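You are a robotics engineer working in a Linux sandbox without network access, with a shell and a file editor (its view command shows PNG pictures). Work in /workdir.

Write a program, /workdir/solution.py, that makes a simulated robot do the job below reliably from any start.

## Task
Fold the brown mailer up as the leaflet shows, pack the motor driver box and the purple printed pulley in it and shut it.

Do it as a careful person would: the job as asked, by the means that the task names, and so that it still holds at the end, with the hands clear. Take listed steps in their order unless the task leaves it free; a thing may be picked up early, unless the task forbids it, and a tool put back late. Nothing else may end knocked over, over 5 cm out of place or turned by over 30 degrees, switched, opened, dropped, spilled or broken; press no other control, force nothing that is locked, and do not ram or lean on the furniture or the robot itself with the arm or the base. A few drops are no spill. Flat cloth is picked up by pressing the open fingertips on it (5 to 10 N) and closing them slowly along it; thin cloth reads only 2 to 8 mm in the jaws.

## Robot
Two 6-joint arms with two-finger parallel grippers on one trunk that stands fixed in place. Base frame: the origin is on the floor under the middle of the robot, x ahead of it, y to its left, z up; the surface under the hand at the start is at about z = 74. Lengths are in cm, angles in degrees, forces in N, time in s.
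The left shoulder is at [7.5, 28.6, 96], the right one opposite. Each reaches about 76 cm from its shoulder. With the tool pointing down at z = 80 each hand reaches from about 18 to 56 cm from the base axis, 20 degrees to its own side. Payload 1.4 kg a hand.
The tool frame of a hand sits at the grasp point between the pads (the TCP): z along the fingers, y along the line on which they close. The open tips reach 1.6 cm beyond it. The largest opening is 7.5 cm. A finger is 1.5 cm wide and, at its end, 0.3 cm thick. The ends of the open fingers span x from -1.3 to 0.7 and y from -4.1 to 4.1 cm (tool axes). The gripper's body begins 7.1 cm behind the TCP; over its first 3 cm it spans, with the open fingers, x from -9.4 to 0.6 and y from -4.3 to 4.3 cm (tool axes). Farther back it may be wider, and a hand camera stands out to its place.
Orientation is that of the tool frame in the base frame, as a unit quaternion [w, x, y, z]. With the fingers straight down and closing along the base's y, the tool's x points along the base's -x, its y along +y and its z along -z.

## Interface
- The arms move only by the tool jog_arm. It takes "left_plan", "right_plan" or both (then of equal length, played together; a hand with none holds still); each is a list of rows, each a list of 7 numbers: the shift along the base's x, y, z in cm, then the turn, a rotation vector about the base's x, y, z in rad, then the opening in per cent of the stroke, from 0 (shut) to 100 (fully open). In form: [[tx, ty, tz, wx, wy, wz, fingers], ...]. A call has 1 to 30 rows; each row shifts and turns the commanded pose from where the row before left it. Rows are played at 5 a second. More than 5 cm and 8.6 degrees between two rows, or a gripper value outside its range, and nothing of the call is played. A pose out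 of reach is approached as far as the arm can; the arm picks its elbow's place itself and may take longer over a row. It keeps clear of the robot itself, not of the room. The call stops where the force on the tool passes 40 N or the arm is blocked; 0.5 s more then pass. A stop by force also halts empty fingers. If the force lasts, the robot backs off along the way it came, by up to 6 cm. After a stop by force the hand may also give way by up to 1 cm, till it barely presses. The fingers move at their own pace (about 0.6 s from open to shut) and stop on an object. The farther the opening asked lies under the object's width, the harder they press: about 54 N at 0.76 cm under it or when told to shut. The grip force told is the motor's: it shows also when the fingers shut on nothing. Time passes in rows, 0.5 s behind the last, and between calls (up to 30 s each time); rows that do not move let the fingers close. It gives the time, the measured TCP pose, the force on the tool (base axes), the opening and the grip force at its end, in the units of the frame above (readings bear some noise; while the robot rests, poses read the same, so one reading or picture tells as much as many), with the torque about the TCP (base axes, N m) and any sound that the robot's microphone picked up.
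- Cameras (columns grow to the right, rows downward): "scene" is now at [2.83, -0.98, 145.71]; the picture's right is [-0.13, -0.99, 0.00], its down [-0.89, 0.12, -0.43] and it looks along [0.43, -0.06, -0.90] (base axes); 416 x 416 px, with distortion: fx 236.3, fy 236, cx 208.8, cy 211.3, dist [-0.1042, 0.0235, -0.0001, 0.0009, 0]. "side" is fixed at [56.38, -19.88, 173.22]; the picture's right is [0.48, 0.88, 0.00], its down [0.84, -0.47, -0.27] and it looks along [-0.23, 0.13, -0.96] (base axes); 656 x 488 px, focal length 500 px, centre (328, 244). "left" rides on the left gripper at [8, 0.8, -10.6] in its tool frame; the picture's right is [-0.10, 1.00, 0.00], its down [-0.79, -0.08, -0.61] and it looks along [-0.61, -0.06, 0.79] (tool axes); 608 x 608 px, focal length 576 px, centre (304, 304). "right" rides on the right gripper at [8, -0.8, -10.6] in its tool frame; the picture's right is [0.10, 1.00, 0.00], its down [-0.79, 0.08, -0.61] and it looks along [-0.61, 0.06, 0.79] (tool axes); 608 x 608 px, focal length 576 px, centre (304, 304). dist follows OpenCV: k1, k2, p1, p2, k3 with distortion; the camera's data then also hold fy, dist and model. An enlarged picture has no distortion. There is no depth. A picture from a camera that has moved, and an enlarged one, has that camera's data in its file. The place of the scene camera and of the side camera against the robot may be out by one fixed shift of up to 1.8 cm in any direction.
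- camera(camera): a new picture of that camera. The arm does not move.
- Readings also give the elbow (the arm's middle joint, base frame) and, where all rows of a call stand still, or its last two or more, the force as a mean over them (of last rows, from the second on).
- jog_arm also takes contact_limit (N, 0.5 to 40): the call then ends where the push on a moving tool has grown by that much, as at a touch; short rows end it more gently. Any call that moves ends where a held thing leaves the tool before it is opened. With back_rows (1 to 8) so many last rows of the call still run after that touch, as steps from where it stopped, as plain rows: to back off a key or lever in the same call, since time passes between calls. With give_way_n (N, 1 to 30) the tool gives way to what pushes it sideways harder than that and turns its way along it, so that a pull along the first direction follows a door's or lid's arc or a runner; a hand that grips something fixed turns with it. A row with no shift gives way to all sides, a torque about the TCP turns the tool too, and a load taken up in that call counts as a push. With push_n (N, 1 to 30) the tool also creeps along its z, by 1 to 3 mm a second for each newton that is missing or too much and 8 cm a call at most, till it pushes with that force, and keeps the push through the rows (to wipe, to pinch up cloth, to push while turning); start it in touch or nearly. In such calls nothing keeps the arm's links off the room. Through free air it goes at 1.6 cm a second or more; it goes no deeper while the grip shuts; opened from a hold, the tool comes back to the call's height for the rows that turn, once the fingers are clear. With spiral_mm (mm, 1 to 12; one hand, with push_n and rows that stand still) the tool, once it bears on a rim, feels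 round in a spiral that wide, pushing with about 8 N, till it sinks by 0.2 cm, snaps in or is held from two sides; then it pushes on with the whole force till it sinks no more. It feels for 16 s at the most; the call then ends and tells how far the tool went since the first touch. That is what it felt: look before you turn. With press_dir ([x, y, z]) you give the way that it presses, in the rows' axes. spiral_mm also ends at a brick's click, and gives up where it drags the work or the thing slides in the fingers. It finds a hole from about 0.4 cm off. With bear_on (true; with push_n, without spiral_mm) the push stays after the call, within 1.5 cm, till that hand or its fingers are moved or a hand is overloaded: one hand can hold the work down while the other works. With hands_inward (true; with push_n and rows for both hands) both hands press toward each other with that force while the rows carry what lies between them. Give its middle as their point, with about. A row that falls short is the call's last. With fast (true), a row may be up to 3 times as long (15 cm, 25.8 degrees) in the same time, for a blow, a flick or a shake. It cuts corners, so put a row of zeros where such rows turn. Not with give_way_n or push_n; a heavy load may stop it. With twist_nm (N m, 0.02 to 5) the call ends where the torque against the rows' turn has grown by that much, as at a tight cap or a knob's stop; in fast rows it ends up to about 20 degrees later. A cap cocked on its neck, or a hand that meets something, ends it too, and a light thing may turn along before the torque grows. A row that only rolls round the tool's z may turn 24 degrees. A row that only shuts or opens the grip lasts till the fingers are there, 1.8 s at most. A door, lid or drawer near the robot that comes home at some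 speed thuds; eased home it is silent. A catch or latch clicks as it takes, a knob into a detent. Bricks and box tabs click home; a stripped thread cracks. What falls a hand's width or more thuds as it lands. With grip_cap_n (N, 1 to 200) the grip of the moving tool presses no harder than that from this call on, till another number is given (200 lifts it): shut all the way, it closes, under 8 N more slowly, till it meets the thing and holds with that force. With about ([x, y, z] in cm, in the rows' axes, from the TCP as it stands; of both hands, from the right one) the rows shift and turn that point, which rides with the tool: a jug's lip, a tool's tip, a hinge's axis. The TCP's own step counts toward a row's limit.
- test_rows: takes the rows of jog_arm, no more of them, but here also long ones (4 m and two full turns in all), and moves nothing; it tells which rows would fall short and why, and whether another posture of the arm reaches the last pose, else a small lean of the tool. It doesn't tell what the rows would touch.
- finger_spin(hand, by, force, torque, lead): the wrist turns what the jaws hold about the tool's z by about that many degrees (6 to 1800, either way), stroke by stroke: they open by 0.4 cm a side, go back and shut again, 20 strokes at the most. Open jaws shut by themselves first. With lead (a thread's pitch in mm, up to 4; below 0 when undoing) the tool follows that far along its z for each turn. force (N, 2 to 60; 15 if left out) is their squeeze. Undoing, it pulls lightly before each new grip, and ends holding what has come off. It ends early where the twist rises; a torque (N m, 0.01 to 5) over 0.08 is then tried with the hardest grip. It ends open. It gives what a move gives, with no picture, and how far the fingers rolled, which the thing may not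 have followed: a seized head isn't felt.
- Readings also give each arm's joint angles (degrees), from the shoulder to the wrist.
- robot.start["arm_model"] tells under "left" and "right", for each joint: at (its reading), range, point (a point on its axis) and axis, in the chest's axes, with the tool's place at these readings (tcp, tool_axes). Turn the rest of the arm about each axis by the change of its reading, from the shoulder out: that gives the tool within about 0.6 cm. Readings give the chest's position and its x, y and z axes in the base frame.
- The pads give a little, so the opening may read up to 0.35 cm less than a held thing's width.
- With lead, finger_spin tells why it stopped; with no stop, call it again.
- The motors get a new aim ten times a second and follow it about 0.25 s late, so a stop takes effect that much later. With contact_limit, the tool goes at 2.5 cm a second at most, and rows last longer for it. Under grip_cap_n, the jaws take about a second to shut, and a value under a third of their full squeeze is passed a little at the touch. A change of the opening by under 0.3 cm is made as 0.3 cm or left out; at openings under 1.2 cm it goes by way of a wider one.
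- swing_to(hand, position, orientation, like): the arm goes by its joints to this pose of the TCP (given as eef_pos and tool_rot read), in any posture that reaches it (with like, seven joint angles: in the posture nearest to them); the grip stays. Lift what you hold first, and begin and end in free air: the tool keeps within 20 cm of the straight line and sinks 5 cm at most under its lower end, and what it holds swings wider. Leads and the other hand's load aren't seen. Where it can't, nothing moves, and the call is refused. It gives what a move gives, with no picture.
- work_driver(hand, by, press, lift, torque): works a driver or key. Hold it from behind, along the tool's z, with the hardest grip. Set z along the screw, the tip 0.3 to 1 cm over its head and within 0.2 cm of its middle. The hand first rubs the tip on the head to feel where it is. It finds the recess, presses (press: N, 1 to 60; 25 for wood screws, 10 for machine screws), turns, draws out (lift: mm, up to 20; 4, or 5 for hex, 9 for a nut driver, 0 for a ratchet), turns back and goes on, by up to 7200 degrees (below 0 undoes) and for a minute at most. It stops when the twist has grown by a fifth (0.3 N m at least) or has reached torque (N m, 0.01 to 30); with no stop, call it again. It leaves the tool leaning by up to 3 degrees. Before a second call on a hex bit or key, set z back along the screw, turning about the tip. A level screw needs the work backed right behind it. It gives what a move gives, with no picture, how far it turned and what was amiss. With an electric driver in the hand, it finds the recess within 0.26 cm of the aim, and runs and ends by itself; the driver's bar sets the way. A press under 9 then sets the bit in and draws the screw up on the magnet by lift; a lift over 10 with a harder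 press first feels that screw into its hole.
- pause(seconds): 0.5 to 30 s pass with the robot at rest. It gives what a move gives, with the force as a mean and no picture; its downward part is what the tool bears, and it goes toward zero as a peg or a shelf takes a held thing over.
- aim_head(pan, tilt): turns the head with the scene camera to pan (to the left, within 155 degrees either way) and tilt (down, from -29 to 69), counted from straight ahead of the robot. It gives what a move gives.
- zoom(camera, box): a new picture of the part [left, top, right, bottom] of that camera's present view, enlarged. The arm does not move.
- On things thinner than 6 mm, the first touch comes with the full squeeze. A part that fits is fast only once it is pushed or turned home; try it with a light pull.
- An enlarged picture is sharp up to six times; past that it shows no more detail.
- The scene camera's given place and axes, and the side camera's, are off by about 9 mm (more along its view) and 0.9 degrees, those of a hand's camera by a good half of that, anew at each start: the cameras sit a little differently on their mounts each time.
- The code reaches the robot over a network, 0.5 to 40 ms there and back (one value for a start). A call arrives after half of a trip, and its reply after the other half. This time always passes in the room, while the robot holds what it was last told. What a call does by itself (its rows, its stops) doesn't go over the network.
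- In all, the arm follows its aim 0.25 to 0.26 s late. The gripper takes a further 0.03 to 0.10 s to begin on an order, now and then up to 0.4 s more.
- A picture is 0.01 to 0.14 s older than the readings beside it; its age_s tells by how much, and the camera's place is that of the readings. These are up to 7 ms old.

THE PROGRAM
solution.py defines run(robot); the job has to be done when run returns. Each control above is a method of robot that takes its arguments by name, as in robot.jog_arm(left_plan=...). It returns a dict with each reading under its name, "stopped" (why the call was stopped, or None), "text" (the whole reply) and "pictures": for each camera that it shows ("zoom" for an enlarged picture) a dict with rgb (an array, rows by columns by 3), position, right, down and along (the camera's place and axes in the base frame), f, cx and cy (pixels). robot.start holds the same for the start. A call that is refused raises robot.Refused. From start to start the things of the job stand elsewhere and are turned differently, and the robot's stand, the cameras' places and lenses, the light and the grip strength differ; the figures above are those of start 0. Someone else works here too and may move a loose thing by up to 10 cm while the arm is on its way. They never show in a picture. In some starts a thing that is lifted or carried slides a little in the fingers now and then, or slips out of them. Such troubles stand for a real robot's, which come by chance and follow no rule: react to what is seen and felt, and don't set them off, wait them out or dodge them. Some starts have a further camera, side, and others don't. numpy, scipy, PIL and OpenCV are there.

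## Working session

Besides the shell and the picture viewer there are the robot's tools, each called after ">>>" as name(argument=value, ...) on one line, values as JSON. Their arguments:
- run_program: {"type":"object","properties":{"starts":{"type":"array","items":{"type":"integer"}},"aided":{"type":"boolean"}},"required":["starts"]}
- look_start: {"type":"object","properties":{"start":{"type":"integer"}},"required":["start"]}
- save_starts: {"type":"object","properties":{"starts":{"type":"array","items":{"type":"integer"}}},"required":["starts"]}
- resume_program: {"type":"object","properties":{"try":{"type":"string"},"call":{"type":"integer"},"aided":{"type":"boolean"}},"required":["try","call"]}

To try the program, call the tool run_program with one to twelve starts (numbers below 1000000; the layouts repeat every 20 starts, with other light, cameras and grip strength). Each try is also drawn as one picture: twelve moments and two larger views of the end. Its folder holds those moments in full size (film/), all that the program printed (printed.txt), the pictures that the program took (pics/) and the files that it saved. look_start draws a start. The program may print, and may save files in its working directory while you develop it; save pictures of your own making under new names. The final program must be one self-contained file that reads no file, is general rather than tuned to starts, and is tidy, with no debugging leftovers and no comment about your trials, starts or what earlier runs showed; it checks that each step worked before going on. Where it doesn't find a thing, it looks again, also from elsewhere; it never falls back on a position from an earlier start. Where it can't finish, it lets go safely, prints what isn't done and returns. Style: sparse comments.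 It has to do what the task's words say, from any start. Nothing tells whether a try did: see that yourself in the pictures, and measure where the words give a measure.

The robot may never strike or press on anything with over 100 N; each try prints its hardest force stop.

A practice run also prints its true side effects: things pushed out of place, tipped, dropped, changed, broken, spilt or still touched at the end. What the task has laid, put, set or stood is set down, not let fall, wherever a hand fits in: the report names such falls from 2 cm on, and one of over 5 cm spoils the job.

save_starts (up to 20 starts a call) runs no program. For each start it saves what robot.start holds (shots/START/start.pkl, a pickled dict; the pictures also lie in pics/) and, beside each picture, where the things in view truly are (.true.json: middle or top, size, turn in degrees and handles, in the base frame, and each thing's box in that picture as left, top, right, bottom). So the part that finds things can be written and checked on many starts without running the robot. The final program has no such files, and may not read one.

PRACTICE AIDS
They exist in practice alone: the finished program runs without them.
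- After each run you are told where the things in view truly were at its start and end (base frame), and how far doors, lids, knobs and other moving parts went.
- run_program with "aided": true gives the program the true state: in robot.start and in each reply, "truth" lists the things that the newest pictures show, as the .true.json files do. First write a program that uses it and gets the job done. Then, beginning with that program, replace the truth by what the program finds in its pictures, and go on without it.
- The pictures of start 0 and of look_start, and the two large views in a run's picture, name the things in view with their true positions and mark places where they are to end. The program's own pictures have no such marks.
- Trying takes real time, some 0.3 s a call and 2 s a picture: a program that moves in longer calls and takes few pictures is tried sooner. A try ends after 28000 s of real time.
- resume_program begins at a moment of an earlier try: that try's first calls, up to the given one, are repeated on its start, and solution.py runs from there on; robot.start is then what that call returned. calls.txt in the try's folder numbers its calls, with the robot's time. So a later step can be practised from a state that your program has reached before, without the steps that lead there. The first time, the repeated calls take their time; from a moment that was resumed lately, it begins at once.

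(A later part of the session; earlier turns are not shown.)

```bash
cd /workdir && wc -l src/*.py dev/*.py && cat src/lid.py
```

```text
   114 src/card.py
   290 src/core.py
   129 src/eyes.py
   232 src/fold.py
   160 src/job.py
   190 src/lid.py
   114 src/pack.py
   183 src/sides.py
    47 src/things.py
   185 src/view.py
   141 dev/base.py
    22 dev/bench.py
    25 dev/cal1.py
    32 dev/cal2.py
    41 dev/cal3.py
    13 dev/draw.py
    49 dev/dry.py
    20 dev/dry_all.py
    11 dev/dry_fold.py
    24 dev/dry_lid.py
     7 dev/ed.py
    13 dev/est.py
    17 dev/exp.py
    56 dev/exp_a.py
    46 dev/exp_b.py
   151 dev/exp_c.py
    23 dev/exp_cal.py
    21 dev/exp_g.py
    98 dev/exp_old.py
    11 dev/exp_p.py
    30 dev/fric.py
    79 dev/geo.py
    18 dev/guard_exp.py
    21 dev/guardfit.py
    29 dev/guardfit2.py
    98 dev/harness.py
    28 dev/lk.py
    26 dev/lk2.py
     6 dev/lk3.py
    15 dev/lk4.py
     6 dev/lk5.py
    15 dev/lk6.py
     6 dev/lk7.py
    42 dev/ortho.py
    13 dev/sheet.py
    12 dev/show.py
    15 dev/sum.py
    13 dev/th1.py
    27 dev/tips.py
    55 dev/tools.py
  3019 total
from pack import *

UPRIGHT = rot(Y, 90)
CLOSING_X, LID = 34.5, TUCK_U - LID_U
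TUCK_WAY = [(9, 42, 7), (16, 48, 7), (23, 53, 7), (30, 57, 7), (36, 62, 7), (40, 70, 7), (43, 80, 7), (45, 90, 6.5), (46, 99, 5.6), (47, 106, 4.7),
            (49, 109, 4.2), (53, 110, 4.2), (57, 110, 4.2), (61, 110, 4.2), (65, 110, 4.2)]


def tuck_point(lid, tuck, radius):
    """The u and z of a point on the tuck flap's outer face."""
    along_lid, along_tuck = (vec(-sin(angle), cos(angle)) for angle in (lid, lid + tuck))
    return vec(WALL_U, HEIGHT + THICK / 2) + LID * along_lid + radius * along_tuck + THICK / 2 * vec(along_tuck[1], -along_tuck[0])


class Closing(Packing):
    def hold_front(self, side):
        """Takes the box by its front wall and slides it to where both hands reach its lid."""
        def pose(z, gap=0.0, force=0):
            return self.at(side, (-WALL_U, 4.5, z), (-90, 0, 28), gap, force=(0, 0, -force))

        for _ in range(3):
            self.approach(side, lambda: pose(8, 3), 8)
            self.go(side, pose(7, 3), pose(3.3, 3), step=2)
            self.go(side, pose(3.3), rest=5, grip_cap_n=40)
            if self.pinches_card(side):
                break
            self.leave_front(side)
        else:
            raise Failed("the front wall could not be gripped")
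        self.card = Card(CLOSING_X, 0, 0, self.card.angles)
        self.go(side, pose(3.3), pose(3.3, force=3), step=1.0, turn=3)
        self.look()

    def leave_front(self, side):
        here = self.arms.read(side)
        self.go(side, here._replace(gap=0.0))
        self.go(side, here._replace(gap=2.5), rest=2, grip_cap_n=200)
        self.go(side, shifted(here._replace(gap=2.5), 8 * Z), self.at(side, (-3, 21, 12), (-90, 0, 35), 2.5), step=3)

    def crease_wing(self, side):
        wing = "wing", side

        def pose(angle, gap=0.0, out=0.0):
            return self.card.bent((wing, angle)).pose(wing, side, (15.8, 10.8 + out, 0), UPRIGHT @ tool(-90, 0, 45), gap)

        start = self.card.angles[wing]
        self.go(side, pose(start, 4, 6), step=3, turn=7.5)
        self.go(side, pose(start, 4), step=2)
        self.go(side, pose(start), rest=4)
        self.go(side, *(pose(angle) for angle in (25, 50, 75, 100) if angle > start))
        self.go(side, pose(75), pose(52))
        self.go(side, pose(52, 3), rest=2)
        self.go(side, pose(52, 3, 5), step=2.5)
        self.look((wing, 49))

    def squeeze_wing(self, side, gap):
        """The near finger carries the wing round, and presses it toward the far finger behind the lid."""
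        def pose(angle, gap, out=0.0):
            at = (LID_U + 5.5, WING_V + (3.6 + out) * cos(angle) + 0.14 * sin(angle), (3.6 + out) * sin(angle) - 0.14 * cos(angle))
            return self.card.pose("lid", side, at, UPRIGHT @ tool(-90, 0, 62), gap, (-0.6, -gap / 2, 1.6))

        self.go(side, pose(15, 6, 4), step=3, turn=7.5)
        self.go(side, pose(30, 6), pose(60, 6), pose(90, 6), pose(115, 5, 0.4), pose(135, 3.6, 1))
        self.go(side, pose(150, 2.6, 1.3), pose(165, gap, 1.3), step=0.5, rest=3)
        self.go(side, pose(150, 3, 1.3), rest=2)
        self.go(side, pose(135, 4.5, 0.8), pose(115, 6, 0.3), step=0.6, rest=2)
        self.go(side, pose(85, 6), step=0.7)
        self.go(side, pose(60, 6), pose(30, 6, 3), step=2)
        self.look((("wing", side), 88))

    def bend_wing(self, side):
        wing = "wing", side
        self.hold_front(-side)
        for gap in (1.3, 1.3, 1.0, 0.8):
            if self.card.angles[wing] < 32:
                self.crease_wing(side)
            if self.card.angles[wing] >= 32:
                self.squeeze_wing(side, gap)
            if self.card.angles[wing] >= 80:
                return self.leave_front(-side)
        raise Failed(f"the lid's {NAME[side]} wing would not stay bent")

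    def on_tuck(self, side, lid, tuck, gap=0.0, out=0.0, push=0.0, pull=0.0):
        card = self.card.bent(("lid", lid), ("tuck", tuck))
        pose = card.pose("tuck", side, (TUCK_U + 1.8, 3.5 + out, 0), UPRIGHT @ tool(-90, 0, 28), gap)
        return pushing(side, pose, card.frame("lid").R @ vec(-push, 0, pull))

    def back_stop(self, side):
        """The flat of a finger behind the back wall keeps the box from sliding away."""
        def pose(u, v, z):
            return self.card.place.pose(side, (WALL_U + u, v, z), tool(-90, 0, 49) @ rot(X, 18), 3.6, (0, -2.1, 1.6))

        self.approach(side, lambda: pose(1.5, 13, 4), 7)
        self.go(side, pose(1.5, -1, 3), step=2.5)
        self.go(side, pose(-0.5, -1, 3), step=0.7, rest=1)
        self.look()

    def crease_tuck(self, side):
        lid = self.card.angles["lid"]
        self.travel(side, self.on_tuck(side, lid, 0, 4, 11))
        self.go(side, self.on_tuck(side, lid, 0, 4), step=2)
        self.go(side, self.on_tuck(side, lid, 0), rest=4)
        self.go(side, *(self.on_tuck(side, 2, tuck, push=3, pull=-min(2, tuck / 10)) for tuck in (5, 25, 50, 78)))
        self.go(side, self.on_tuck(side, 2, 60, push=2, pull=-1), self.on_tuck(side, 2, 38))
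        self.go(side, self.on_tuck(side, 2, 38, 6), rest=2)
        self.go(side, self.on_tuck(side, 2, 38, 6, 9), step=2.5)
        self.look(("tuck", 37))

    def bend_tuck(self, side):
        for _ in range(4):
            if self.card.angles["tuck"] > 22:
                return
            self.crease_tuck(side)
        raise Failed("the tuck flap would not stay bent")

    def astride_lid(self, side, near, gap, tilt, force=(0, 0)):
        """The near fingertip at this u and z, the far one over the lid."""
        return self.at(side, (near[0], 0, near[1]), (-90, tilt, 35), gap, (0.6, -gap / 2, 1.6), (force[0], 0, force[1]))

    def fold_tuck(self, side):
        """One fingertip folds the tuck flap, the other joins it on the lid, and both lead the flap into the box."""
        rest = vec(self.card.angles["lid"], self.card.angles["tuck"])
        start = self.astride_lid(side, tuck_point(*rest, 4.4), 7, -16)
        self.travel(side, shifted(start, 2.5 * Z), 18)
        self.go(side, start)
        stop, beyond = self.tip(-side)[0], np.zeros(2)
        for lid, tuck, gap in TUCK_WAY:
            if tuck < min(rest[1] + 3, 100):
                continue
            lid = max(lid, rest[0] + 5)
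            near = tuck_point(lid, tuck, np.interp(tuck, (50, 70), (4.3, 3.8)))
            levers = near - tuck_point(0, 0, -LID), near - tuck_point(lid, tuck, 0)
            moments = 17 * np.clip(((lid, tuck) - rest) / np.maximum(rest, 18), 0, 1)
            force = np.linalg.solve([(-z, u) for u, z in levers], moments)
            aim = near + vec(self.tip(-side)[0] - stop, 0) + beyond
            self.go(side, self.astride_lid(side, aim, gap, min(-16, 32 - lid), force), step=0.8)
            miss = near + vec(self.tip(-side)[0] - stop, 0) + 0.05 * force - self.tip(side, (0.6, -gap / 2, 1.6))[::2]
            beyond = np.clip(beyond + 0.5 * miss, -2, 2)
        self.card = self.card.changed(self.card.place.R[:, 0] * (self.tip(-side)[0] - stop))

    def press_home(self, side):
        """The far fingertip takes the lid over and shuts it while the near one lets the tuck flap go."""
        def pose(u, z, gap, tilt, down, ahead=0.0):
            return self.at(side, (u, 0, z), (-90, tilt, 35), gap, (0.6, gap / 2, 1.6), (ahead, 0, -down))

        self.go(side, pose(-0.6, 8.5, 4.1, -33, 5, 2), pose(-0.6, 8.3, 4.1, -33, 6.5, 1.5), step=0.5, rest=1)
        self.go(side, pose(-0.6, 8.3, 5.3, -18, 6), pose(-0.7, 7.6, 7, -5, 5), step=0.8)
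        self.go(side, pose(-1.2, 6.2, 7, -5, 5), pose(-1.2, 6.2, 7, -5, 9), step=0.8, rest=2)
        self.go(side, pose(-1.2, 6.4, 7, -5, 0), pose(-1.2, 12, 7, -5, 0))
        self.go(side, self.at(side, (-2, 22, 13), (-90, 0, 35), 7), step=4)

    def leave_back(self, side):
        here = self.arms.aim[side]
        away = self.card.place.R @ vec(2, 0, 0)
        self.go(side, shifted(here, away), shifted(here, away + self.card.place.R @ vec(0, 14 * side, 2)), step=3)
        self.go(side, self.at(side, (0, 23, 12), (-70, 0, 30), here.gap), step=4)

    def is_shut(self, side):
        """From above, an open lid has nearly the outline of a shut one; so a hand looks from the side as well."""
        self.go(side, self.at(side, (-2, 22, 12), (-90, 0, 32), OPEN), step=4)
        beside, above = self.eyes.hand(side), self.picture(self.card.place.point(3, 0, 3), 26)
        guesses = [follow(above, self.card.bent(("lid", lid), ("tuck", 38 + 0.55 * lid)), {"lid": 3, "tuck": 8}, 2.5)[0] for lid in (90, 70, 50, 32, 14)]
        self.card = max(guesses, key=lambda card: cover(above, card) + cover(beside, card))
        note("shut?", *[f"{c.angles['lid']:.0f},{c.angles['tuck']:.0f}:{cover(above, c):.0f}+{cover(beside, c):.0f}" for c in guesses])
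        self.look()
        return self.card.angles["lid"] > 80

    def bend_wings(self):
        sides = -self.lead, self.lead
        for _ in range(3):
            for side in sides:
                if self.card.angles["wing", side] < 80:
                    self.bend_wing(side)
            if min(self.look(*((("wing", side), 84) for side in sides))) >= 80:
                return
        raise Failed("the lid's wings would not stay bent")

    def shut(self):
        side = -self.lead
        for _ in range(5):
            if self.card.angles["lid"] < 22:
                self.bend_wings()
            self.back_stop(-side)
            self.bend_tuck(side)
            self.fold_tuck(side)
            self.press_home(side)
            self.leave_back(-side)
            if self.is_shut(side):
                return self.park()
        raise Failed("the lid would not stay shut")
```

```bash
cd /workdir && cat src/job.py && cat dev/exp.py && cat dev/harness.py
```

```text
from things import *

FLOOR = Place(0, 0, 0)
TIP = (0, 0, 1.6)
SURVEY = [((-2, 14, 16), (0, 0, -15)), ((-2, 14, 8), (0, 15, -10)), ((-2, 16, 5), (0, 45, 0)), ((0, 12, 12), (-45, 0, 0)),
          ((0, 8, 10), (-90, 0, 10)), ((0, 8, 6), (-90, 0, 30)), ((-5, 4, 8), (-90, -20, 0)), ((0, 0, 14), (-120, 0, -10)),
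          ((0, -4, 12), (-90, 0, 10)), ((6, 10, 12), (-30, 20, 10)), ((10, 10, 6), (0, 20, 20)), ((3, 16, 11), (-50, 30, -5))]


class Job:
    def __init__(self, robot):
        self.robot = robot
        self.arms = Arms(robot)
        self.eyes = Eyes(robot, self.arms)
        self.card = self.backdrop = self.lane = self.lead = self.holder = self.load = None

    def at(self, side, at, angles, gap=0.0, ref=TIP, force=None):
        return self.card.place.pose(side, at, tool(*angles), gap, ref, force)

    def tip(self, side, ref=TIP):
        """Where a point of the hand is, in the mailer's frame and as for the left hand."""
        pose, mirror = self.arms.read(side), vec(1, side, 1)
        return self.card.place.local(pose.p + pose.R @ (vec(*ref) * mirror)) * mirror

    def both(self, goals, step=1.5, turn=6.0, **options):
        if not self.arms.move(goals, step, turn, **options):
            raise Failed("an arm was stopped: " + (self.arms.now["stopped"] or "out of reach"))

    def go(self, side, *poses, **options):
        self.both({side: poses}, **options)

    def travel(self, side, pose, height=12.0):
        if not self.arms.travel({side: pose}, height):
            raise Failed("an arm was stopped on its way")

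    def park(self, *sides):
        goals = {side: FLOOR.pose(side, (27, 40, 18), tool(), OPEN) for side in sides or NAME}
        if not self.arms.travel(goals, 14):
            for side, goal in goals.items():
                if not self.arms.move({side: goal}):
                    self.arms.swing(side, goal)

    def pinches_card(self, side):
        return 0.1 < self.arms.read(side).gap < 1

    def picture(self, point, half):
        view = self.eyes.scene(point, half)
        view.discount({side: self.arms.read(side) for side in NAME}, self.backdrop)
        return view

    def look(self, *worked):
        """Finds the mailer anew and measures the `worked` creases, each given with the angle expected; gives these angles."""
        expected = self.card.bent(*worked)
        loose = dict.fromkeys(("back", "lid") if expected.angles["back"] else (), 3)
        spreads = {**loose, **{crease: 5 for crease, _ in worked}}
        for half in (26, 38, 48):
            view = self.picture(expected.place.point(3, 0, 3), half)
            card = expected if half == 26 else locate(view, expected, half - 24, range(-45, 46, 3))[0]
            card = follow(view, card, loose)[0]
            for crease, angle in worked:
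                card = card.bent((crease, gauge(view, card.bent((crease, angle)), crease)))
            card, quality = follow(view, card, spreads)
            if quality > 0.62:
                self.card, self.quality = card, quality
                return [card.angles[crease] for crease, _ in worked]
        raise Failed("the mailer is not to be seen as it should stand")

    def stayed(self):
        """Looks whether the mailer still is where it was last seen."""
        before = self.card.place
        self.look()
        return np.linalg.norm(self.card.place.origin - before.origin) < 2.5 and abs(self.card.place.yaw - before.yaw) < 8

    def approach(self, side, pose, height=12.0):
        """Travels to the pose on the mailer that `pose` gives, and again if the mailer has moved meanwhile."""
        for _ in range(3):
            self.travel(side, pose(), height)
            if self.stayed():
                return
        raise Failed("the mailer keeps moving")

    def find(self, kind):
        near = vec(42, 14 * kind.side, TABLE)
        for side in (None, *NAME):
            place = spot(self.picture(near, 48), kind, near, 45)
            if place:
                return spot(self.picture(place.origin, 11), kind, place.origin, 4) or place
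            if side:
                self.travel(side, FLOOR.pose(side, (32, 28, 21), tool(), OPEN), 18)
                place = spot(self.eyes.hand(side), kind, near, 45)
                self.park(side)
                if place:
                    return place
        raise Failed(f"the {kind.name} was not found")

    def choose_lane(self):
        """The mailer is folded midway between the two things; the hand on that side leads."""
        self.look()
        self.backdrop = self.picture(vec(46, 0, TABLE), 45).without(self.card)
        self.lane = np.clip(np.mean([self.find(kind).origin[1] for kind in (DRIVER, PULLEY)]), -8, 8)
        self.lead = LEFT if self.lane > 0 else RIGHT

    def find_blank(self):
        for pan, tilt in ((0, 62), (20, 55), (-20, 55)):
            self.eyes.turn_head(pan, tilt)
            card, match = locate(self.eyes.scene(vec(42, pan / 2, TABLE), 48), Card(38, 0, 0), 35, range(-180, 180, 3))
            view = self.eyes.scene(card.place.point(7, 0), 27)
            x, _ = fit(lambda x: [(view, card.changed(x))], np.zeros(3), (1, 1, 3), (2.0, 1.2, 0.8))
            card = card.changed(x)
            views = [self.eyes.scene(card.place.point(*uv), 15) for uv in ((0, 11), (0, -11), (16, 0))]
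            error, quality = fit(lambda x: [(v.moved(x[:3], x[3:]), card) for v in views], np.zeros(6),
                                 [1.5] * 3 + [0.02] * 3, (1.0, 0.6, 0.4, 0.25, 0.2))
            note("blank", card.place.origin, card.place.yaw, match, quality, error[:3], np.degrees(error[3:]))
            if match > 0.5 and quality > 0.6:
                self.eyes.head_error, self.card = error, card
                return
        raise Failed("the flat mailer was not found")

    def sight_hand(self, side):
        """Looks at the blank with one hand's camera from many postures."""
        shots, (x, y, _) = [], self.card.place.origin
        place = Place(np.clip(x, 27, 34), y, np.clip(self.card.place.yaw, -15, 15))
        self.eyes.mounts.pop(side, None)
        for at, angles in SURVEY:
            pose = place.pose(side, at, tool(*angles), OPEN)
            if joint_room(side, pose) > 5 and stand_room(side, pose) > 1:
                (self.arms.move if shots else self.arms.travel)({side: pose})
                shots.append((self.arms.reading(side), self.eyes.hand(side)))
        self.park(side)
        reading, view = shots[0]
        mount = self.eyes.mounts[side] = camera_mount(side, view, reading, np.max([v.light for _, v in shots], 0))
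        fitted = [(reading, *aligned(view, self.card)) for reading, view in shots]
        note("mount", mount[0], vec(*[q for *_, q in fitted]))
        return [Sighting(side, reading, view, self.card, mount) for reading, view, quality in fitted if quality > 0.5]

    def calibrate(self):
        self.park()
        for _ in range(3):
            self.find_blank()
            sightings = self.sight_hand(LEFT) + self.sight_hand(RIGHT)
            arms, misses = fit_arms(sightings)
            note("misses", misses, arms[LEFT][0].frame, "sag", arms[LEFT][0].sag, arms[RIGHT][0].sag)
            if all(sum(s.side == side and miss < 0.5 for s, miss in zip(sightings, misses)) >= 5 for side in NAME):
                return self.adopt(arms)
        raise Failed("the hands' cameras don't agree with the arms")

    def adopt(self, arms):
        """Takes over the arms' errors, and moves the head's picture of the world onto the arms' frame."""
        frame, eyes = arms[LEFT][0].frame, self.eyes
        back, head = rot(Z, -frame[3]), vec(*eyes.head["position"])

        def moved(p):
            return back @ (p - 35 * X - vec(*frame[:2], 0)) + 35 * X

        self.card = Card(*moved(self.card.place.origin)[:2], self.card.place.yaw - frame[3])
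        eyes.head_error = np.r_[moved(head + eyes.head_error[:3]) - head,
                                turn_between(np.eye(3), back @ cv2.Rodrigues(eyes.head_error[3:])[0])]
        self.arms.set_errors({side: ArmError(side, e.offsets, e.sag, frame * vec(0, 0, 1, 0)) for side, (e, _) in arms.items()})
        for side, (_, turn) in arms.items():
            eyes.mounts[side] = (eyes.mounts[side][0], eyes.mounts[side][1] @ cv2.Rodrigues(turn)[0].T)
from tools import *
import pack, lid
class Everything:
    def __contains__(s,n): return True
class Job(Dev,lid.Closing):
    LOUD=Everything(); PICS=()
    def ears1(s): s.fold_ears(s.lead)
    def nudge1(s): s.right_back(s.lead)
    def raise1(s): s.raise_side(s.lead)
    def lock1(s): s.lock_side(s.lead)
    def ears2(s):
        s.fold_ears(-s.lead)
    def raise2(s): s.raise_side(-s.lead)
    def lock2(s): s.lock_side(-s.lead)
    def pack1(s): s.let_go_of_box(); s.pack(pack.DRIVER)
    def pack2(s): s.pack(pack.PULLEY)
STAGES=['calibrate','choose_lane','square_up','take_wing','slide_to_work','raise_back','raise_front','set_box','ears1','raise1','nudge1','lock1','change_hands','ears2','raise2','lock2','pack1','pack2','bend_wings','shut']
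import os, sys, glob, pickle, time, traceback
sys.path[:0]=['/workdir/src']
from core import *
np.set_printoptions(precision=2, suppress=True, linewidth=220)
LOG=[None]
def log(*a):
    if LOG[0] is None: LOG[0]=open('log.txt','a')
    print(*a,file=LOG[0],flush=True)
import builtins; builtins.note=log
class Spy:
    """wraps the robot: counts calls, keeps truth, logs odd replies"""
    def __init__(s,robot): s.robot=robot; s.start=robot.start; s.Refused=robot.Refused; s.n=0; s.T={}; s.last=robot.start; s.pic0=robot.start.get('pictures'); s.note(robot.start)
    def note(s,r):
        for t in r.get('truth') or []: s.T[t['name'].replace('brown mailer ','')]=dict(t,t=s.n)
    def __getattr__(s,name):
        f=getattr(s.robot,name)
        def call(**kw):
            r=f(**kw); s.n+=1; s.note(r)
            if name=='camera' and kw['camera']=='scene': s.pic0={**s.pic0,'scene':r['pictures']['scene']}
            if name=='jog_arm':
                with open('jog.pkl','ab') as f_: pickle.dump((s.n,kw,{k:v for k,v in r.items() if k not in('pictures','truth')}),f_)
            if name not in('zoom','camera','test_rows'):
                s.last=r
                extra=[l for l in r['text'].split('\n') if l and not l.startswith(('clock','left_','right_','chest','head','left joints','right joints')) and 'stops so far' not in l]
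                if extra or r['stopped']: log('   !!',s.n,str(extra or r['stopped'])[:130].replace('hand out of reach, approached as far as the arm can','OOR'))
            return r
        return call
SPY=[None]
def short(n): return n.replace('left ','L').replace('right ','R').replace('wall','').replace('front ear','fe').replace('back ear','be').replace('lid wing','wing').replace('flap','').replace(' ','')
SEEN={}
def truth(tag='',more='',full=False):
    s=SPY[0]; t=s.T.get('brown mailer')
    if not t: log(s.n,tag,more); return
    c=t['centre']; m=f"M{c[0]},{c[1]},{t['yaw']+90:.0f}"+(f" z{c[2]-74.15:.1f} t{t['tilt']}" if t['tilt']>1 or c[2]>74.35 else '')
    now={short(n):(t['now'],'' if t['t']==s.n else '?') for n,t in sorted(s.T.items()) if 'now' in t}
    out=[f'{k}={a:.0f}{q}' for k,(a,q) in now.items() if (abs(a)>=1.5 if full else abs(a-SEEN.get(k,0))>=2)]
    SEEN.update({k:a for k,(a,q) in now.items() if full or abs(a-SEEN.get(k,0))>=2})
    log(f"{s.n} {tag}:",*([m] if full or m!=SEEN.get('M') else []),*out,more); SEEN['M']=m
def true_place():
    t=SPY[0].T['brown mailer']; return Place(t['centre'][0],t['centre'][1],t['yaw']+90)
def state(arms,side,box=None,ref=(0,0,1.6)):
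    r=arms.read(side); p=r.p+r.R@vec(ref[0],ref[1]*side,ref[2]); R=box.R.T if box else np.eye(3)
    log(f"      {NAME[side][0]} tip{box.local(p) if box else p} e{R@arms.lag(side)} r{np.degrees(turn_between(arms.aim[side].R,r.R)).round(0)} F{(R@vec(*arms.now[NAME[side]+'_force'])).round(0)} w{r.gap} room{joint_room(side,r):.0f}")
def project(pic,P):
    d=np.atleast_2d(P)-pic['position']
    z=d@pic['along']; x=d@pic['right']/z; y=d@pic['down']/z
    if pic.get('dist') is not None:
        k1,k2,p1,p2,k3=pic['dist']; r2=x*x+y*y; g=1+k1*r2+k2*r2**2+k3*r2**3
        x,y=x*g+2*p1*x*y+p2*(r2+2*x*x),y*g+p1*(r2+2*y*y)+2*p2*x*y
    return np.c_[pic['cx']+pic['f']*x,pic['cy']+pic.get('fy',pic['f'])*y]
def save(name,pic):
    os.makedirs('s',exist_ok=True); cv2.imwrite(f's/{SPY[0].n:03d}_{name}.png',np.ascontiguousarray(pic['rgb'][:,:,::-1]))
def snap(name,P,half=18,cams=('scene',)):
    s=SPY[0]
    for cam in cams:
        if cam not in('left','right') and cam not in s.pic0: continue
        if cam in('left','right'): save(name+cam[0],s.camera(camera=cam)['pictures'][cam]); continue
        pic=s.pic0[cam]; c=project(pic,P)[0]; r=half*pic['f']/((P-pic['position'])@pic['along'])
        H,W=pic['rgb'].shape[:2]
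        save(name+cam[1],s.zoom(camera=cam,box=[int(b) for b in(max(0,c[0]-r),max(0,c[1]-r),min(W,c[0]+r),min(H,c[1]+r))])['pictures']['zoom'])
def key(r): return '_'.join(f'{x:.1f}' for x in [r['clock'],*r['left_eef_pos'],*r['right_eef_pos']])
def drive(robot,Job,stages,until=None):
    try: drive_(robot,Job,stages,until)
    finally: pass
def drive_(robot,Job,stages,until=None):
    spy=SPY[0]=Spy(robot); done=[]
    job=Job(spy); pickle.dump({k:v for k,v in robot.start.items() if k not in('pictures','truth')},open('jog.pkl','wb'))
    if robot.start['clock']>1:
        f='/workdir/dev/ck/'+key(robot.start)+'.pkl'
        if not os.path.exists(f):
            r=robot.start; d=lambda g:np.abs(np.array(list(map(float,os.path.basename(g)[:-4].split('_'))))-np.array(list(map(float,key(r).split('_'))))).max()
            f=min(glob.glob('/workdir/dev/ck/*.pkl'),key=d); log('nearest checkpoint',d(f))
        D=pickle.load(open(f,'rb')); done=D['done']; spy.n=D['n']; spy.pic0=D['pic0']; spy.T={**D['T'],**spy.T}
        for t in spy.T.values():
            if t['t']==0: t['t']=spy.n
        vars(job.arms).update(D['aim'])
        for k,v in D['job'].items():
            if k=='eyes': vars(job.eyes).update(v)
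            else: setattr(job,k,v)
        if not hasattr(job,'link'): job.link=(true_place(),job.card.place)
        log('resumed after',done[-1],spy.n)
    for st in stages:
        name=st if isinstance(st,str) else st[0]+str(st[1])
        if name in done: continue
        t0=time.time()
        try:
            getattr(job,st)() if isinstance(st,str) else getattr(job,st[0])(*st[1:])
        except Exception:
            log('FAIL',*[f'{f.name}{f.lineno}' for f in traceback.extract_tb(sys.exc_info()[2])[1:] if f.name not in('both','go')],repr(sys.exc_info()[1])[:150]); truth('error'); return
        done=done+[name]
        if name=='calibrate': job.link=(true_place(),job.card.place)
        job.arms.now=spy.pause(seconds=0.5)
        truth('='+name,full=True)
        J={k:v for k,v in vars(job).items() if k not in('robot','arms','eyes')}
        if hasattr(job,'eyes'): J['eyes']={k:v for k,v in vars(job.eyes).items() if k not in('robot','arms')}
        pickle.dump(dict(done=done,n=spy.n,aim={k:v for k,v in vars(job.arms).items() if k not in('robot','now')},job=J,pic0=spy.pic0,T=spy.T),open('/workdir/dev/ck/'+key(spy.last)+'.pkl','wb'))
        log(f'CK {name} call {spy.n} clock {spy.last["clock"]:.0f} real {time.time()-t0:.0f}')
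        if name==until: break
```

```bash
cd /workdir && cat src/core.py && cat dev/tools.py
```

```text
import copy
import re
from collections import namedtuple

import cv2
import numpy as np
from scipy.optimize import least_squares
from scipy.spatial.transform import Rotation

LEFT, RIGHT = 1, -1
NAME = {LEFT: "left", RIGHT: "right"}
X, Y, Z = np.eye(3)
MIRROR = np.diag([1.0, -1.0, 1.0])
OPEN = 7.5
TABLE = 74.0
STIFFNESS = np.array([80.0, 75, 80, 15, 11, 11])
LOWEST, HIGHEST = np.array([(-148, -88, 14, -88, 2, -118), (173, 118, 175, 88, 178, 118)])

Pose = namedtuple("Pose", "p R gap")


class Failed(Exception):
    pass


def vec(*a):
    return np.array(a, float)


def rot(axis, degrees):
    return cv2.Rodrigues(axis * np.radians(degrees))[0]


def turn_between(a, b):
    return Rotation.from_matrix(b @ a.T).as_rotvec()


def cos(degrees):
    return np.cos(np.radians(degrees))


def sin(degrees):
    return np.sin(np.radians(degrees))


def tool(heading=0, tilt=0, pitch=0):
    """Fingers down, their slanted side toward `heading`; the wrist leans to the +y finger (tilt) and to the camera (pitch)."""
    return rot(Z, heading) @ rot(X, -tilt) @ rot(Y, -pitch) @ np.diag([-1.0, 1.0, -1.0])


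def blend(a, b, t):
    R = Rotation.from_rotvec(turn_between(a.R, b.R) * t).as_matrix() @ a.R
    return Pose(a.p + (b.p - a.p) * t, R, a.gap + (b.gap - a.gap) * t)


def rows_between(a, b, step, turn):
    return max(np.linalg.norm(b.p - a.p) / step, np.degrees(np.linalg.norm(turn_between(a.R, b.R))) / turn)


def shifted(pose, by):
    return pose._replace(p=pose.p + by)


def carried(pose, frame):
    return Pose(frame.p + frame.R @ pose.p, frame.R @ pose.R, pose.gap)


def relative(pose, frame):
    return Pose(frame.R.T @ (pose.p - frame.p), frame.R.T @ pose.R, pose.gap)


def mirrored(pose):
    return Pose(MIRROR @ pose.p, MIRROR @ pose.R @ MIRROR, pose.gap)


def joints(side, pose):
    """The joint angles that reach a pose (as the right arm's), and how far it lies beyond the arm's length."""
    p, R, _ = mirrored(pose) if side == LEFT else pose
    w = p - R @ vec(4.42, 0, 16.63) - vec(6, -30, 96)
    q1 = np.degrees(np.arctan2(w[1], w[0]))
    R1 = rot(Z, q1)
    z = R1.T @ R[:, 2]
    b = np.degrees(np.arctan2(z[0], z[2])) % 360
    q5 = 90 - np.degrees(np.arcsin(z[1]))
    w = R1.T @ w - vec(2 + 7.4 * sin(b), 0, 7.4 * cos(b))
    upper, fore = 26.4, np.hypot(24.5, 6)
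    c = (w @ w - upper ** 2 - fore ** 2) / (2 * upper * fore)
    e = np.arccos(np.clip(c, -1, 1))
    q2 = np.degrees(np.arctan2(w[0], w[2]) - np.arctan2(fore * np.sin(e), upper + fore * np.cos(e)))
    q3 = np.degrees(e + np.arctan2(6, 24.5))
    M = (R1 @ rot(Y, b) @ rot(X, q5 - 90)).T @ R
    return vec(q1, q2, q3, b - q2 - q3, q5, np.degrees(np.arctan2(M[1, 0], M[0, 0]))), max(abs(c) - 1, 0)


def joint_room(side, pose):
    """Degrees left to the nearest joint limit at this pose; negative where it is out of reach."""
    q, beyond = joints(side, pose)
    return min((q - LOWEST).min(), (HIGHEST - q).min()) - 100 * beyond


def stand_room(side, pose):
    """Centimetres left between the hand and the robot's stand."""
    balls = np.array([(9, 0.8 * side, -11.4, 3.2), (0, pose.gap / 2, 1.6, 2.5), (0, -pose.gap / 2, 1.6, 2.5), (-4.4, 0, -16.6, 4)]
                     + [(x, y, z, 5.7) for x in (-6.5, -2.1) for y in (-2.8, 2.8) for z in (-7.1, -10)])
    off = (balls[:, :3] @ pose.R.T + pose.p)[:, ::2] - (14.9, 84.8)
    return (np.linalg.norm(np.maximum(off, 0), axis=1) + np.minimum(off.max(1), 0) - balls[:, 3]).min()


def chain(q):
    """The right arm at these angles: the tool's pose, and each joint's place and axis."""
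    R, p, places, axes = np.eye(3), vec(6, -30, 96), [], []
    for angle, axis, link in zip(q - vec(0, 0, 0, 0, 90, 0), (Z, Y, Y, Y, X, Z),
                                 ((2, 0, 0), (0, 0, 26.4), (-6, 0, 24.5), (0, 0, 7.4), (0, 0, 0), (4.42, 0, 16.63))):
        places.append(p)
        axes.append(R @ axis)
        R = R @ rot(axis, angle)
        p = p + R @ vec(*link)
    return Pose(p, R, 0.0), np.array(places), np.array(axes)


def eased(side, pose):
    """The pose, turned about the fingertips as far as the wrist's limits ask."""
    for _ in range(8):
        q = joints(side, pose)[0]
        excess = np.clip(np.clip(q, LOWEST, HIGHEST) - q, -10, 10)[3:]
        if np.abs(excess).max() < 0.1:
            break
        turn = rot(excess @ chain(q)[2][3:] @ (-MIRROR if side == LEFT else np.eye(3)), 0.6)
        pose = Pose(pose.p + 1.6 * (pose.R - turn @ pose.R)[:, 2], turn @ pose.R, pose.gap)
    return pose


def arm_shapes(side, pose):
    """An arm at this pose of its tool, as rounded convex parts: (corners, radius)."""
    at, axes = (a @ (MIRROR if side == LEFT else np.eye(3)) for a in chain(joints(side, pose)[0])[1:])
    half = pose.gap / 2
    hand = [([(x, s * (half + y), z) for z, back, thick in ((1.6, -0.6, 0.3), (-7.1, -8.4, 2.1)) for x in (back, 0.65) for y in (0, thick)], 0.1)
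            for s in NAME]
    hand += [([(x, y, z) for x in (-8.9, 0.1) for y in (-4.2, 4.2) for z in (-7.6, -10)], 0.7), ([(-4.4, 0, -10), (-4.4, 0, -17)], 3.8),
             ([(9, 0.8 * side, -11.4)], 2.2), ([(9, 0.8 * side, -13), (-1, 0, -13)], 1.2)]
    return ([(np.array(corners) @ pose.R.T + pose.p, radius) for corners, radius in hand]
            + [(at[i:i + 2], radius) for i, radius in ((1, 4.5), (2, 4.5), (3, 3.8))] + [(at[4] - np.outer((0, 6), axes[4]), 3.8)])


def weight_torques(q):
    hand, at, axes = chain(q)
    masses = vec(0, 1.3, 1.0, 0.45, 0.4, 0.7)
    centres = np.array([at[0], *(at[1:4] + at[2:5]) / 2, at[4] + hand.R @ vec(0, 0, 4), at[4] + hand.R @ vec(3, 0, 9)])
    return vec(*(np.cross(centres[j:] - at[j], -0.0981 * masses[j:, None] * Z).sum(0) @ axes[j] for j in range(6)))


def pushing(side, pose, force):
    """The aim at which the soft joints make the fingertips, standing at `pose`, push with this force."""
    hand, at, axes = chain(q := joints(side, pose)[0])
    force = MIRROR @ force if side == LEFT else force
    torques = np.einsum("ij,ij->i", np.cross(hand.p + 1.6 * hand.R[:, 2] - at, force), axes) / 100
    bent = chain(q + np.degrees(torques / STIFFNESS))[0]
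    if side == LEFT:
        hand, bent = mirrored(hand), mirrored(bent)
    return Pose(pose.p + bent.p - hand.p, bent.R @ hand.R.T @ pose.R, pose.gap)


class ArmError:
    """How a hand's true pose differs from its reading: the joints' offsets, their sag, and the world frame's own error."""

    def __init__(self, side, offsets=np.zeros(6), sag=np.zeros(6), frame=np.zeros(4)):
        self.side, self.offsets, self.sag, self.frame = side, offsets, sag, frame

    def true(self, reading, q=None, torques=None):
        q = joints(self.side, reading)[0] if q is None else q
        torques = weight_torques(q) if torques is None else torques
        plain, bent = chain(q)[0], chain(q + self.offsets + self.sag * torques)[0]
        if self.side == LEFT:
            plain, bent = mirrored(plain), mirrored(bent)
        G = rot(Z, self.frame[3])
        p = G @ (reading.p + bent.p - plain.p - 35 * X) + 35 * X + self.frame[:3]
        return Pose(p, G @ bent.R @ plain.R.T @ reading.R, reading.gap)

    def reading(self, pose):
        guess = pose
        for _ in range(3):
            got = self.true(guess)
            guess = Pose(guess.p + pose.p - got.p, pose.R @ got.R.T @ guess.R, pose.gap)
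        return guess


class Place:
    """A frame on the table: u ahead, v to the left. Poses are written for the left hand and mirrored for the right."""

    def __init__(self, x, y, yaw):
        self.origin, self.yaw, self.R = vec(x, y, TABLE), yaw, rot(Z, yaw)

    def point(self, u, v, z=0.0):
        return self.origin + self.R @ vec(u, v, z)

    def local(self, p):
        return self.R.T @ (p - self.origin)

    def pose(self, side, at, R, gap=0.0, ref=(0, 0, 1.6), force=None):
        """The pose that puts the tool's point `ref` at `at`, pushing with `force`."""
        pose = Pose(vec(*at) - R @ vec(*ref), R, gap)
        p, R, _ = mirrored(pose) if side == RIGHT else pose
        pose = Pose(self.origin + self.R @ p, self.R @ R, gap)
        return pose if force is None else pushing(side, pose, self.R @ (vec(*force) * vec(1, side, 1)))


class Arms:
    """Moves the hands in true poses; `sent` is the same aim as the motors count it."""

    def __init__(self, robot):
        self.robot, self.now, self.clicks = robot, robot.start, 0
        self.sent = {side: self.reading(side) for side in NAME}
        self.set_errors({side: ArmError(side) for side in NAME})

    def set_errors(self, errors):
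        self.error = errors
        self.aim = {side: errors[side].true(self.sent[side]) for side in NAME}

    def reading(self, side):
        w, x, y, z = self.now[NAME[side] + "_tool_rot"]
        R = Rotation.from_quat([x, y, z, w]).as_matrix()
        return Pose(vec(*self.now[NAME[side] + "_eef_pos"]), R, self.now[NAME[side] + "_width"])

    def read(self, side):
        return self.error[side].true(self.reading(side))

    def lag(self, side):
        return self.read(side).p - self.aim[side].p

    def move(self, goals, step=4.0, turn=7.5, rest=0, through=8, **options):
        """Takes each hand through its poses, also `through` so many snaps out of its grip; False if it stopped or fell short."""
        goals = {side: [g] if isinstance(g, Pose) else list(g) for side, g in goals.items()}
        paths = {side: [self.aim[side]] for side in goals}
        for k in range(max(map(len, goals.values()))):
            legs = {side: (paths[side][-1], g[min(k, len(g) - 1)]) for side, g in goals.items()}
            n = max(1, int(np.ceil(max(rows_between(a, b, step, turn) for a, b in legs.values()) - 1e-6)))
            for side, (a, b) in legs.items():
                paths[side] += [blend(a, b, i / n) for i in range(1, n + 1)]
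        paths = {side: path[1:] + [path[-1]] * rest for side, path in paths.items()}
        for i in range(0, len(next(iter(paths.values()))), 30):
            before = dict(self.aim)
            if not self.play({side: path[i:i + 30] for side, path in paths.items()}, options):
                snapped = re.search(r"row (\d+).*held thing left", self.now["stopped"] or "")
                if not snapped or not through:
                    return False
                remaining = {**before, **{side: path[i + int(snapped[1]) - 1:] for side, path in paths.items()}}
                return self.move(remaining, through=through - 1, **options)
        return True

    def play(self, paths, options):
        sent = {side: [self.sent[side]] for side in paths}
        for side, path in paths.items():
            for pose in path:
                last, pose = sent[side][-1], eased(side, self.error[side].reading(pose))
                sent[side].append(blend(last, pose, 1 / max(rows_between(last, pose, 4.9, 8.5), 1))._replace(gap=pose.gap))
        plans = {NAME[side] + "_plan": [[*map(float, b.p - a.p), *map(float, turn_between(a.R, b.R)),
                                         float(np.clip(100 * b.gap / OPEN, 0, 100))] for a, b in zip(path, path[1:])]
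                 for side, path in sent.items()}
        self.now = self.robot.jog_arm(**plans, **options)
        self.clicks += "".join(re.findall("heard:.*", self.now["text"])).count("click")
        done = not self.now["stopped"] and "out of reach" not in self.now["text"]
        for side, path in paths.items():
            self.aim[side], self.sent[side] = path[-1], sent[side][-1]
        if not done:
            self.start_afresh(*(NAME if self.now["stopped"] else paths))
        return done

    def start_afresh(self, *sides):
        """After a stop the motors aim at where the hands are."""
        for side in sides:
            self.sent[side] = self.reading(side)._replace(gap=self.sent[side].gap)
            self.aim[side] = self.error[side].true(self.sent[side])

    def swing(self, side, pose):
        """Goes to a pose by the joints, into the posture that the arm had at the start."""
        p, R, _ = self.error[side].reading(pose)
        self.now = self.robot.swing_to(hand=NAME[side], position=p.tolist(), orientation=np.roll(Rotation.from_matrix(R).as_quat(), 1).tolist(),
                                       like=list(self.robot.start[NAME[side] + "_joint angles"]))
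        self.start_afresh(*NAME)

    def grip(self, side, gap, rest=2, **options):
        return self.move({side: self.aim[side]._replace(gap=gap)}, rest=rest, **options)

    def travel(self, goals, height=12.0):
        """Up, across and down to each pose."""
        paths = {}
        for side, goal in goals.items():
            z, here = max(TABLE + height, goal.p[2]), self.aim[side]
            paths[side] = [here._replace(p=vec(*here.p[:2], max(here.p[2], z))), goal._replace(p=vec(*goal.p[:2], z)), goal]
        return self.move(paths, step=4.4)
from harness import *
from job import *
import job, geo
def true_angles():
    out={}
    for n,t in SPY[0].T.items():
        if 'now' not in t: continue
        w=n.split(); side={'left':LEFT,'right':RIGHT}.get(w[0]); r=' '.join(w[1:] if side else w)
        r={'front wall':'front','back wall':'back','tuck flap':'tuck','lid wing':'wing','outer wall':'outer','wall top':'top','inner wall':'inner'}.get(r,r)
        k=(r,side) if side else r
        if k in PANELS: out[k]=t['now']
    return out
def f1(v,n=1): return ','.join(f'{x:.{n}f}' for x in v)
class Dev:
    """mixin: logs each move, truth-based look"""
    loud=True
    def true_card(s):
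        a,b=s.link; t=true_place(); o=b.point(*a.local(t.origin)); A=true_angles(); tilt=SPY[0].T['brown mailer']['tilt']
        if tilt>14 and A.get('front',0)<70: A['base']=tilt; A['back']=A.get('back',0)-tilt; o=o-rot(Z,t.yaw)[:,0]*WALL_U*(1-cos(tilt))
        return Card(o[0],o[1],t.yaw-a.yaw+b.yaw,A)
    def picture(s,point,half):
        s.view=super().picture(point,half); s.half=half; return s.view
    def look(s,*a):
        f=sys._getframe(1)
        while f.f_code.co_name in('stayed','approach'): f=f.f_back
        tag=f.f_code.co_name; prior=s.card.bent(*a); s.quality=0
        try: return super().look(*a)
        finally:
            c=s.true_card(); v=s.view; os.makedirs('v',exist_ok=True); d=np.linalg.norm(c.place.origin-s.card.place.origin)
            pickle.dump((v.rgb.astype(np.uint8),v.f,v.centre,v.eye,v.axes,c,{k:tuple(s.arms.read(k)) for k in NAME},prior,s.card,a),open(f'v/{SPY[0].n:03d}_{tag}.pkl','wb'))
            off=[f'{geo.pname(k)}{s.card.angles[k]:.0f}/{x:.0f}' for k,x in c.angles.items() if abs(x-s.card.angles[k])>(6 if k in('back','lid','base','tuck') else 12)]
            odd=d>0.6 or s.quality<0.7 or s.half!=26
            log(f"{SPY[0].n} {'LOOK' if odd else 'look'} {tag} d{d:.1f} y{s.card.place.yaw-c.place.yaw:.0f} q{s.quality:.2f}",*(['wide'] if s.half!=26 else []),*off)
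    def find(s,kind):
        p=super().find(kind); t=SPY[0].T[kind.name]; a,b=s.link; o=b.point(*a.local(vec(*t['centre'])))
        log(f"{SPY[0].n} find {kind.name[:5]} {f1(p.origin[:2])} off{f1((p.origin-o)[:2])} y{(p.yaw-t['yaw']+a.yaw-b.yaw+90)%180-90:.0f}"); return p
    def report(s,name,sides):
        a=s.arms; c=s.true_card(); R=s.card.place.R.T; out=[]
        for k in sides:
            r=a.read(k); p=r.p+r.R@(vec(0.6,-k*r.gap/2,1.6) if name[:4] in('fold','ente') else vec(*TIP)); F=R@vec(*a.now[NAME[k]+'_force'])
            if name[:4] in('fold','ente'): T=c.frame('tuck'); out.append('r%.1f,%.1f'%tuple((T.R.T@(p-T.p)-(TUCK_U,0,0))[::2]))
            out.append(f"| {NAME[k][0]} {f1(c.place.local(p))} e{f1(R@a.lag(k))} r{f1(R@np.degrees(turn_between(a.aim[k].R,r.R)),0)} F{f1(F,0)} w{r.gap:.1f} {geo.contacts(k,r,c)}")
        truth(name,' '.join(out))
        with open('rec.pkl','ab') as f: pickle.dump((SPY[0].n,name,c,{k:tuple(a.read(k)) for k in NAME}),f)
    def both(s,goals,*a,**k):
        f=sys._getframe(1)
        if f.f_code.co_name=='go': f=f.f_back
        try: super().both(goals,*a,**k)
        finally:
            name=f.f_code.co_name
            if name in s.LOUD: s.report(f'{name[:6]}{f.f_lineno}',goals)
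            if f'{name}{f.f_lineno}' in s.PICS or name in s.PICS: s.pic(name[:6])
    LOUD=(); PICS=()
    def pic(s,name,u=3,v=0,half=22,cams=('scene',)):
        t=true_place(); snap(name,t.point(u,v,3),half,cams)
```

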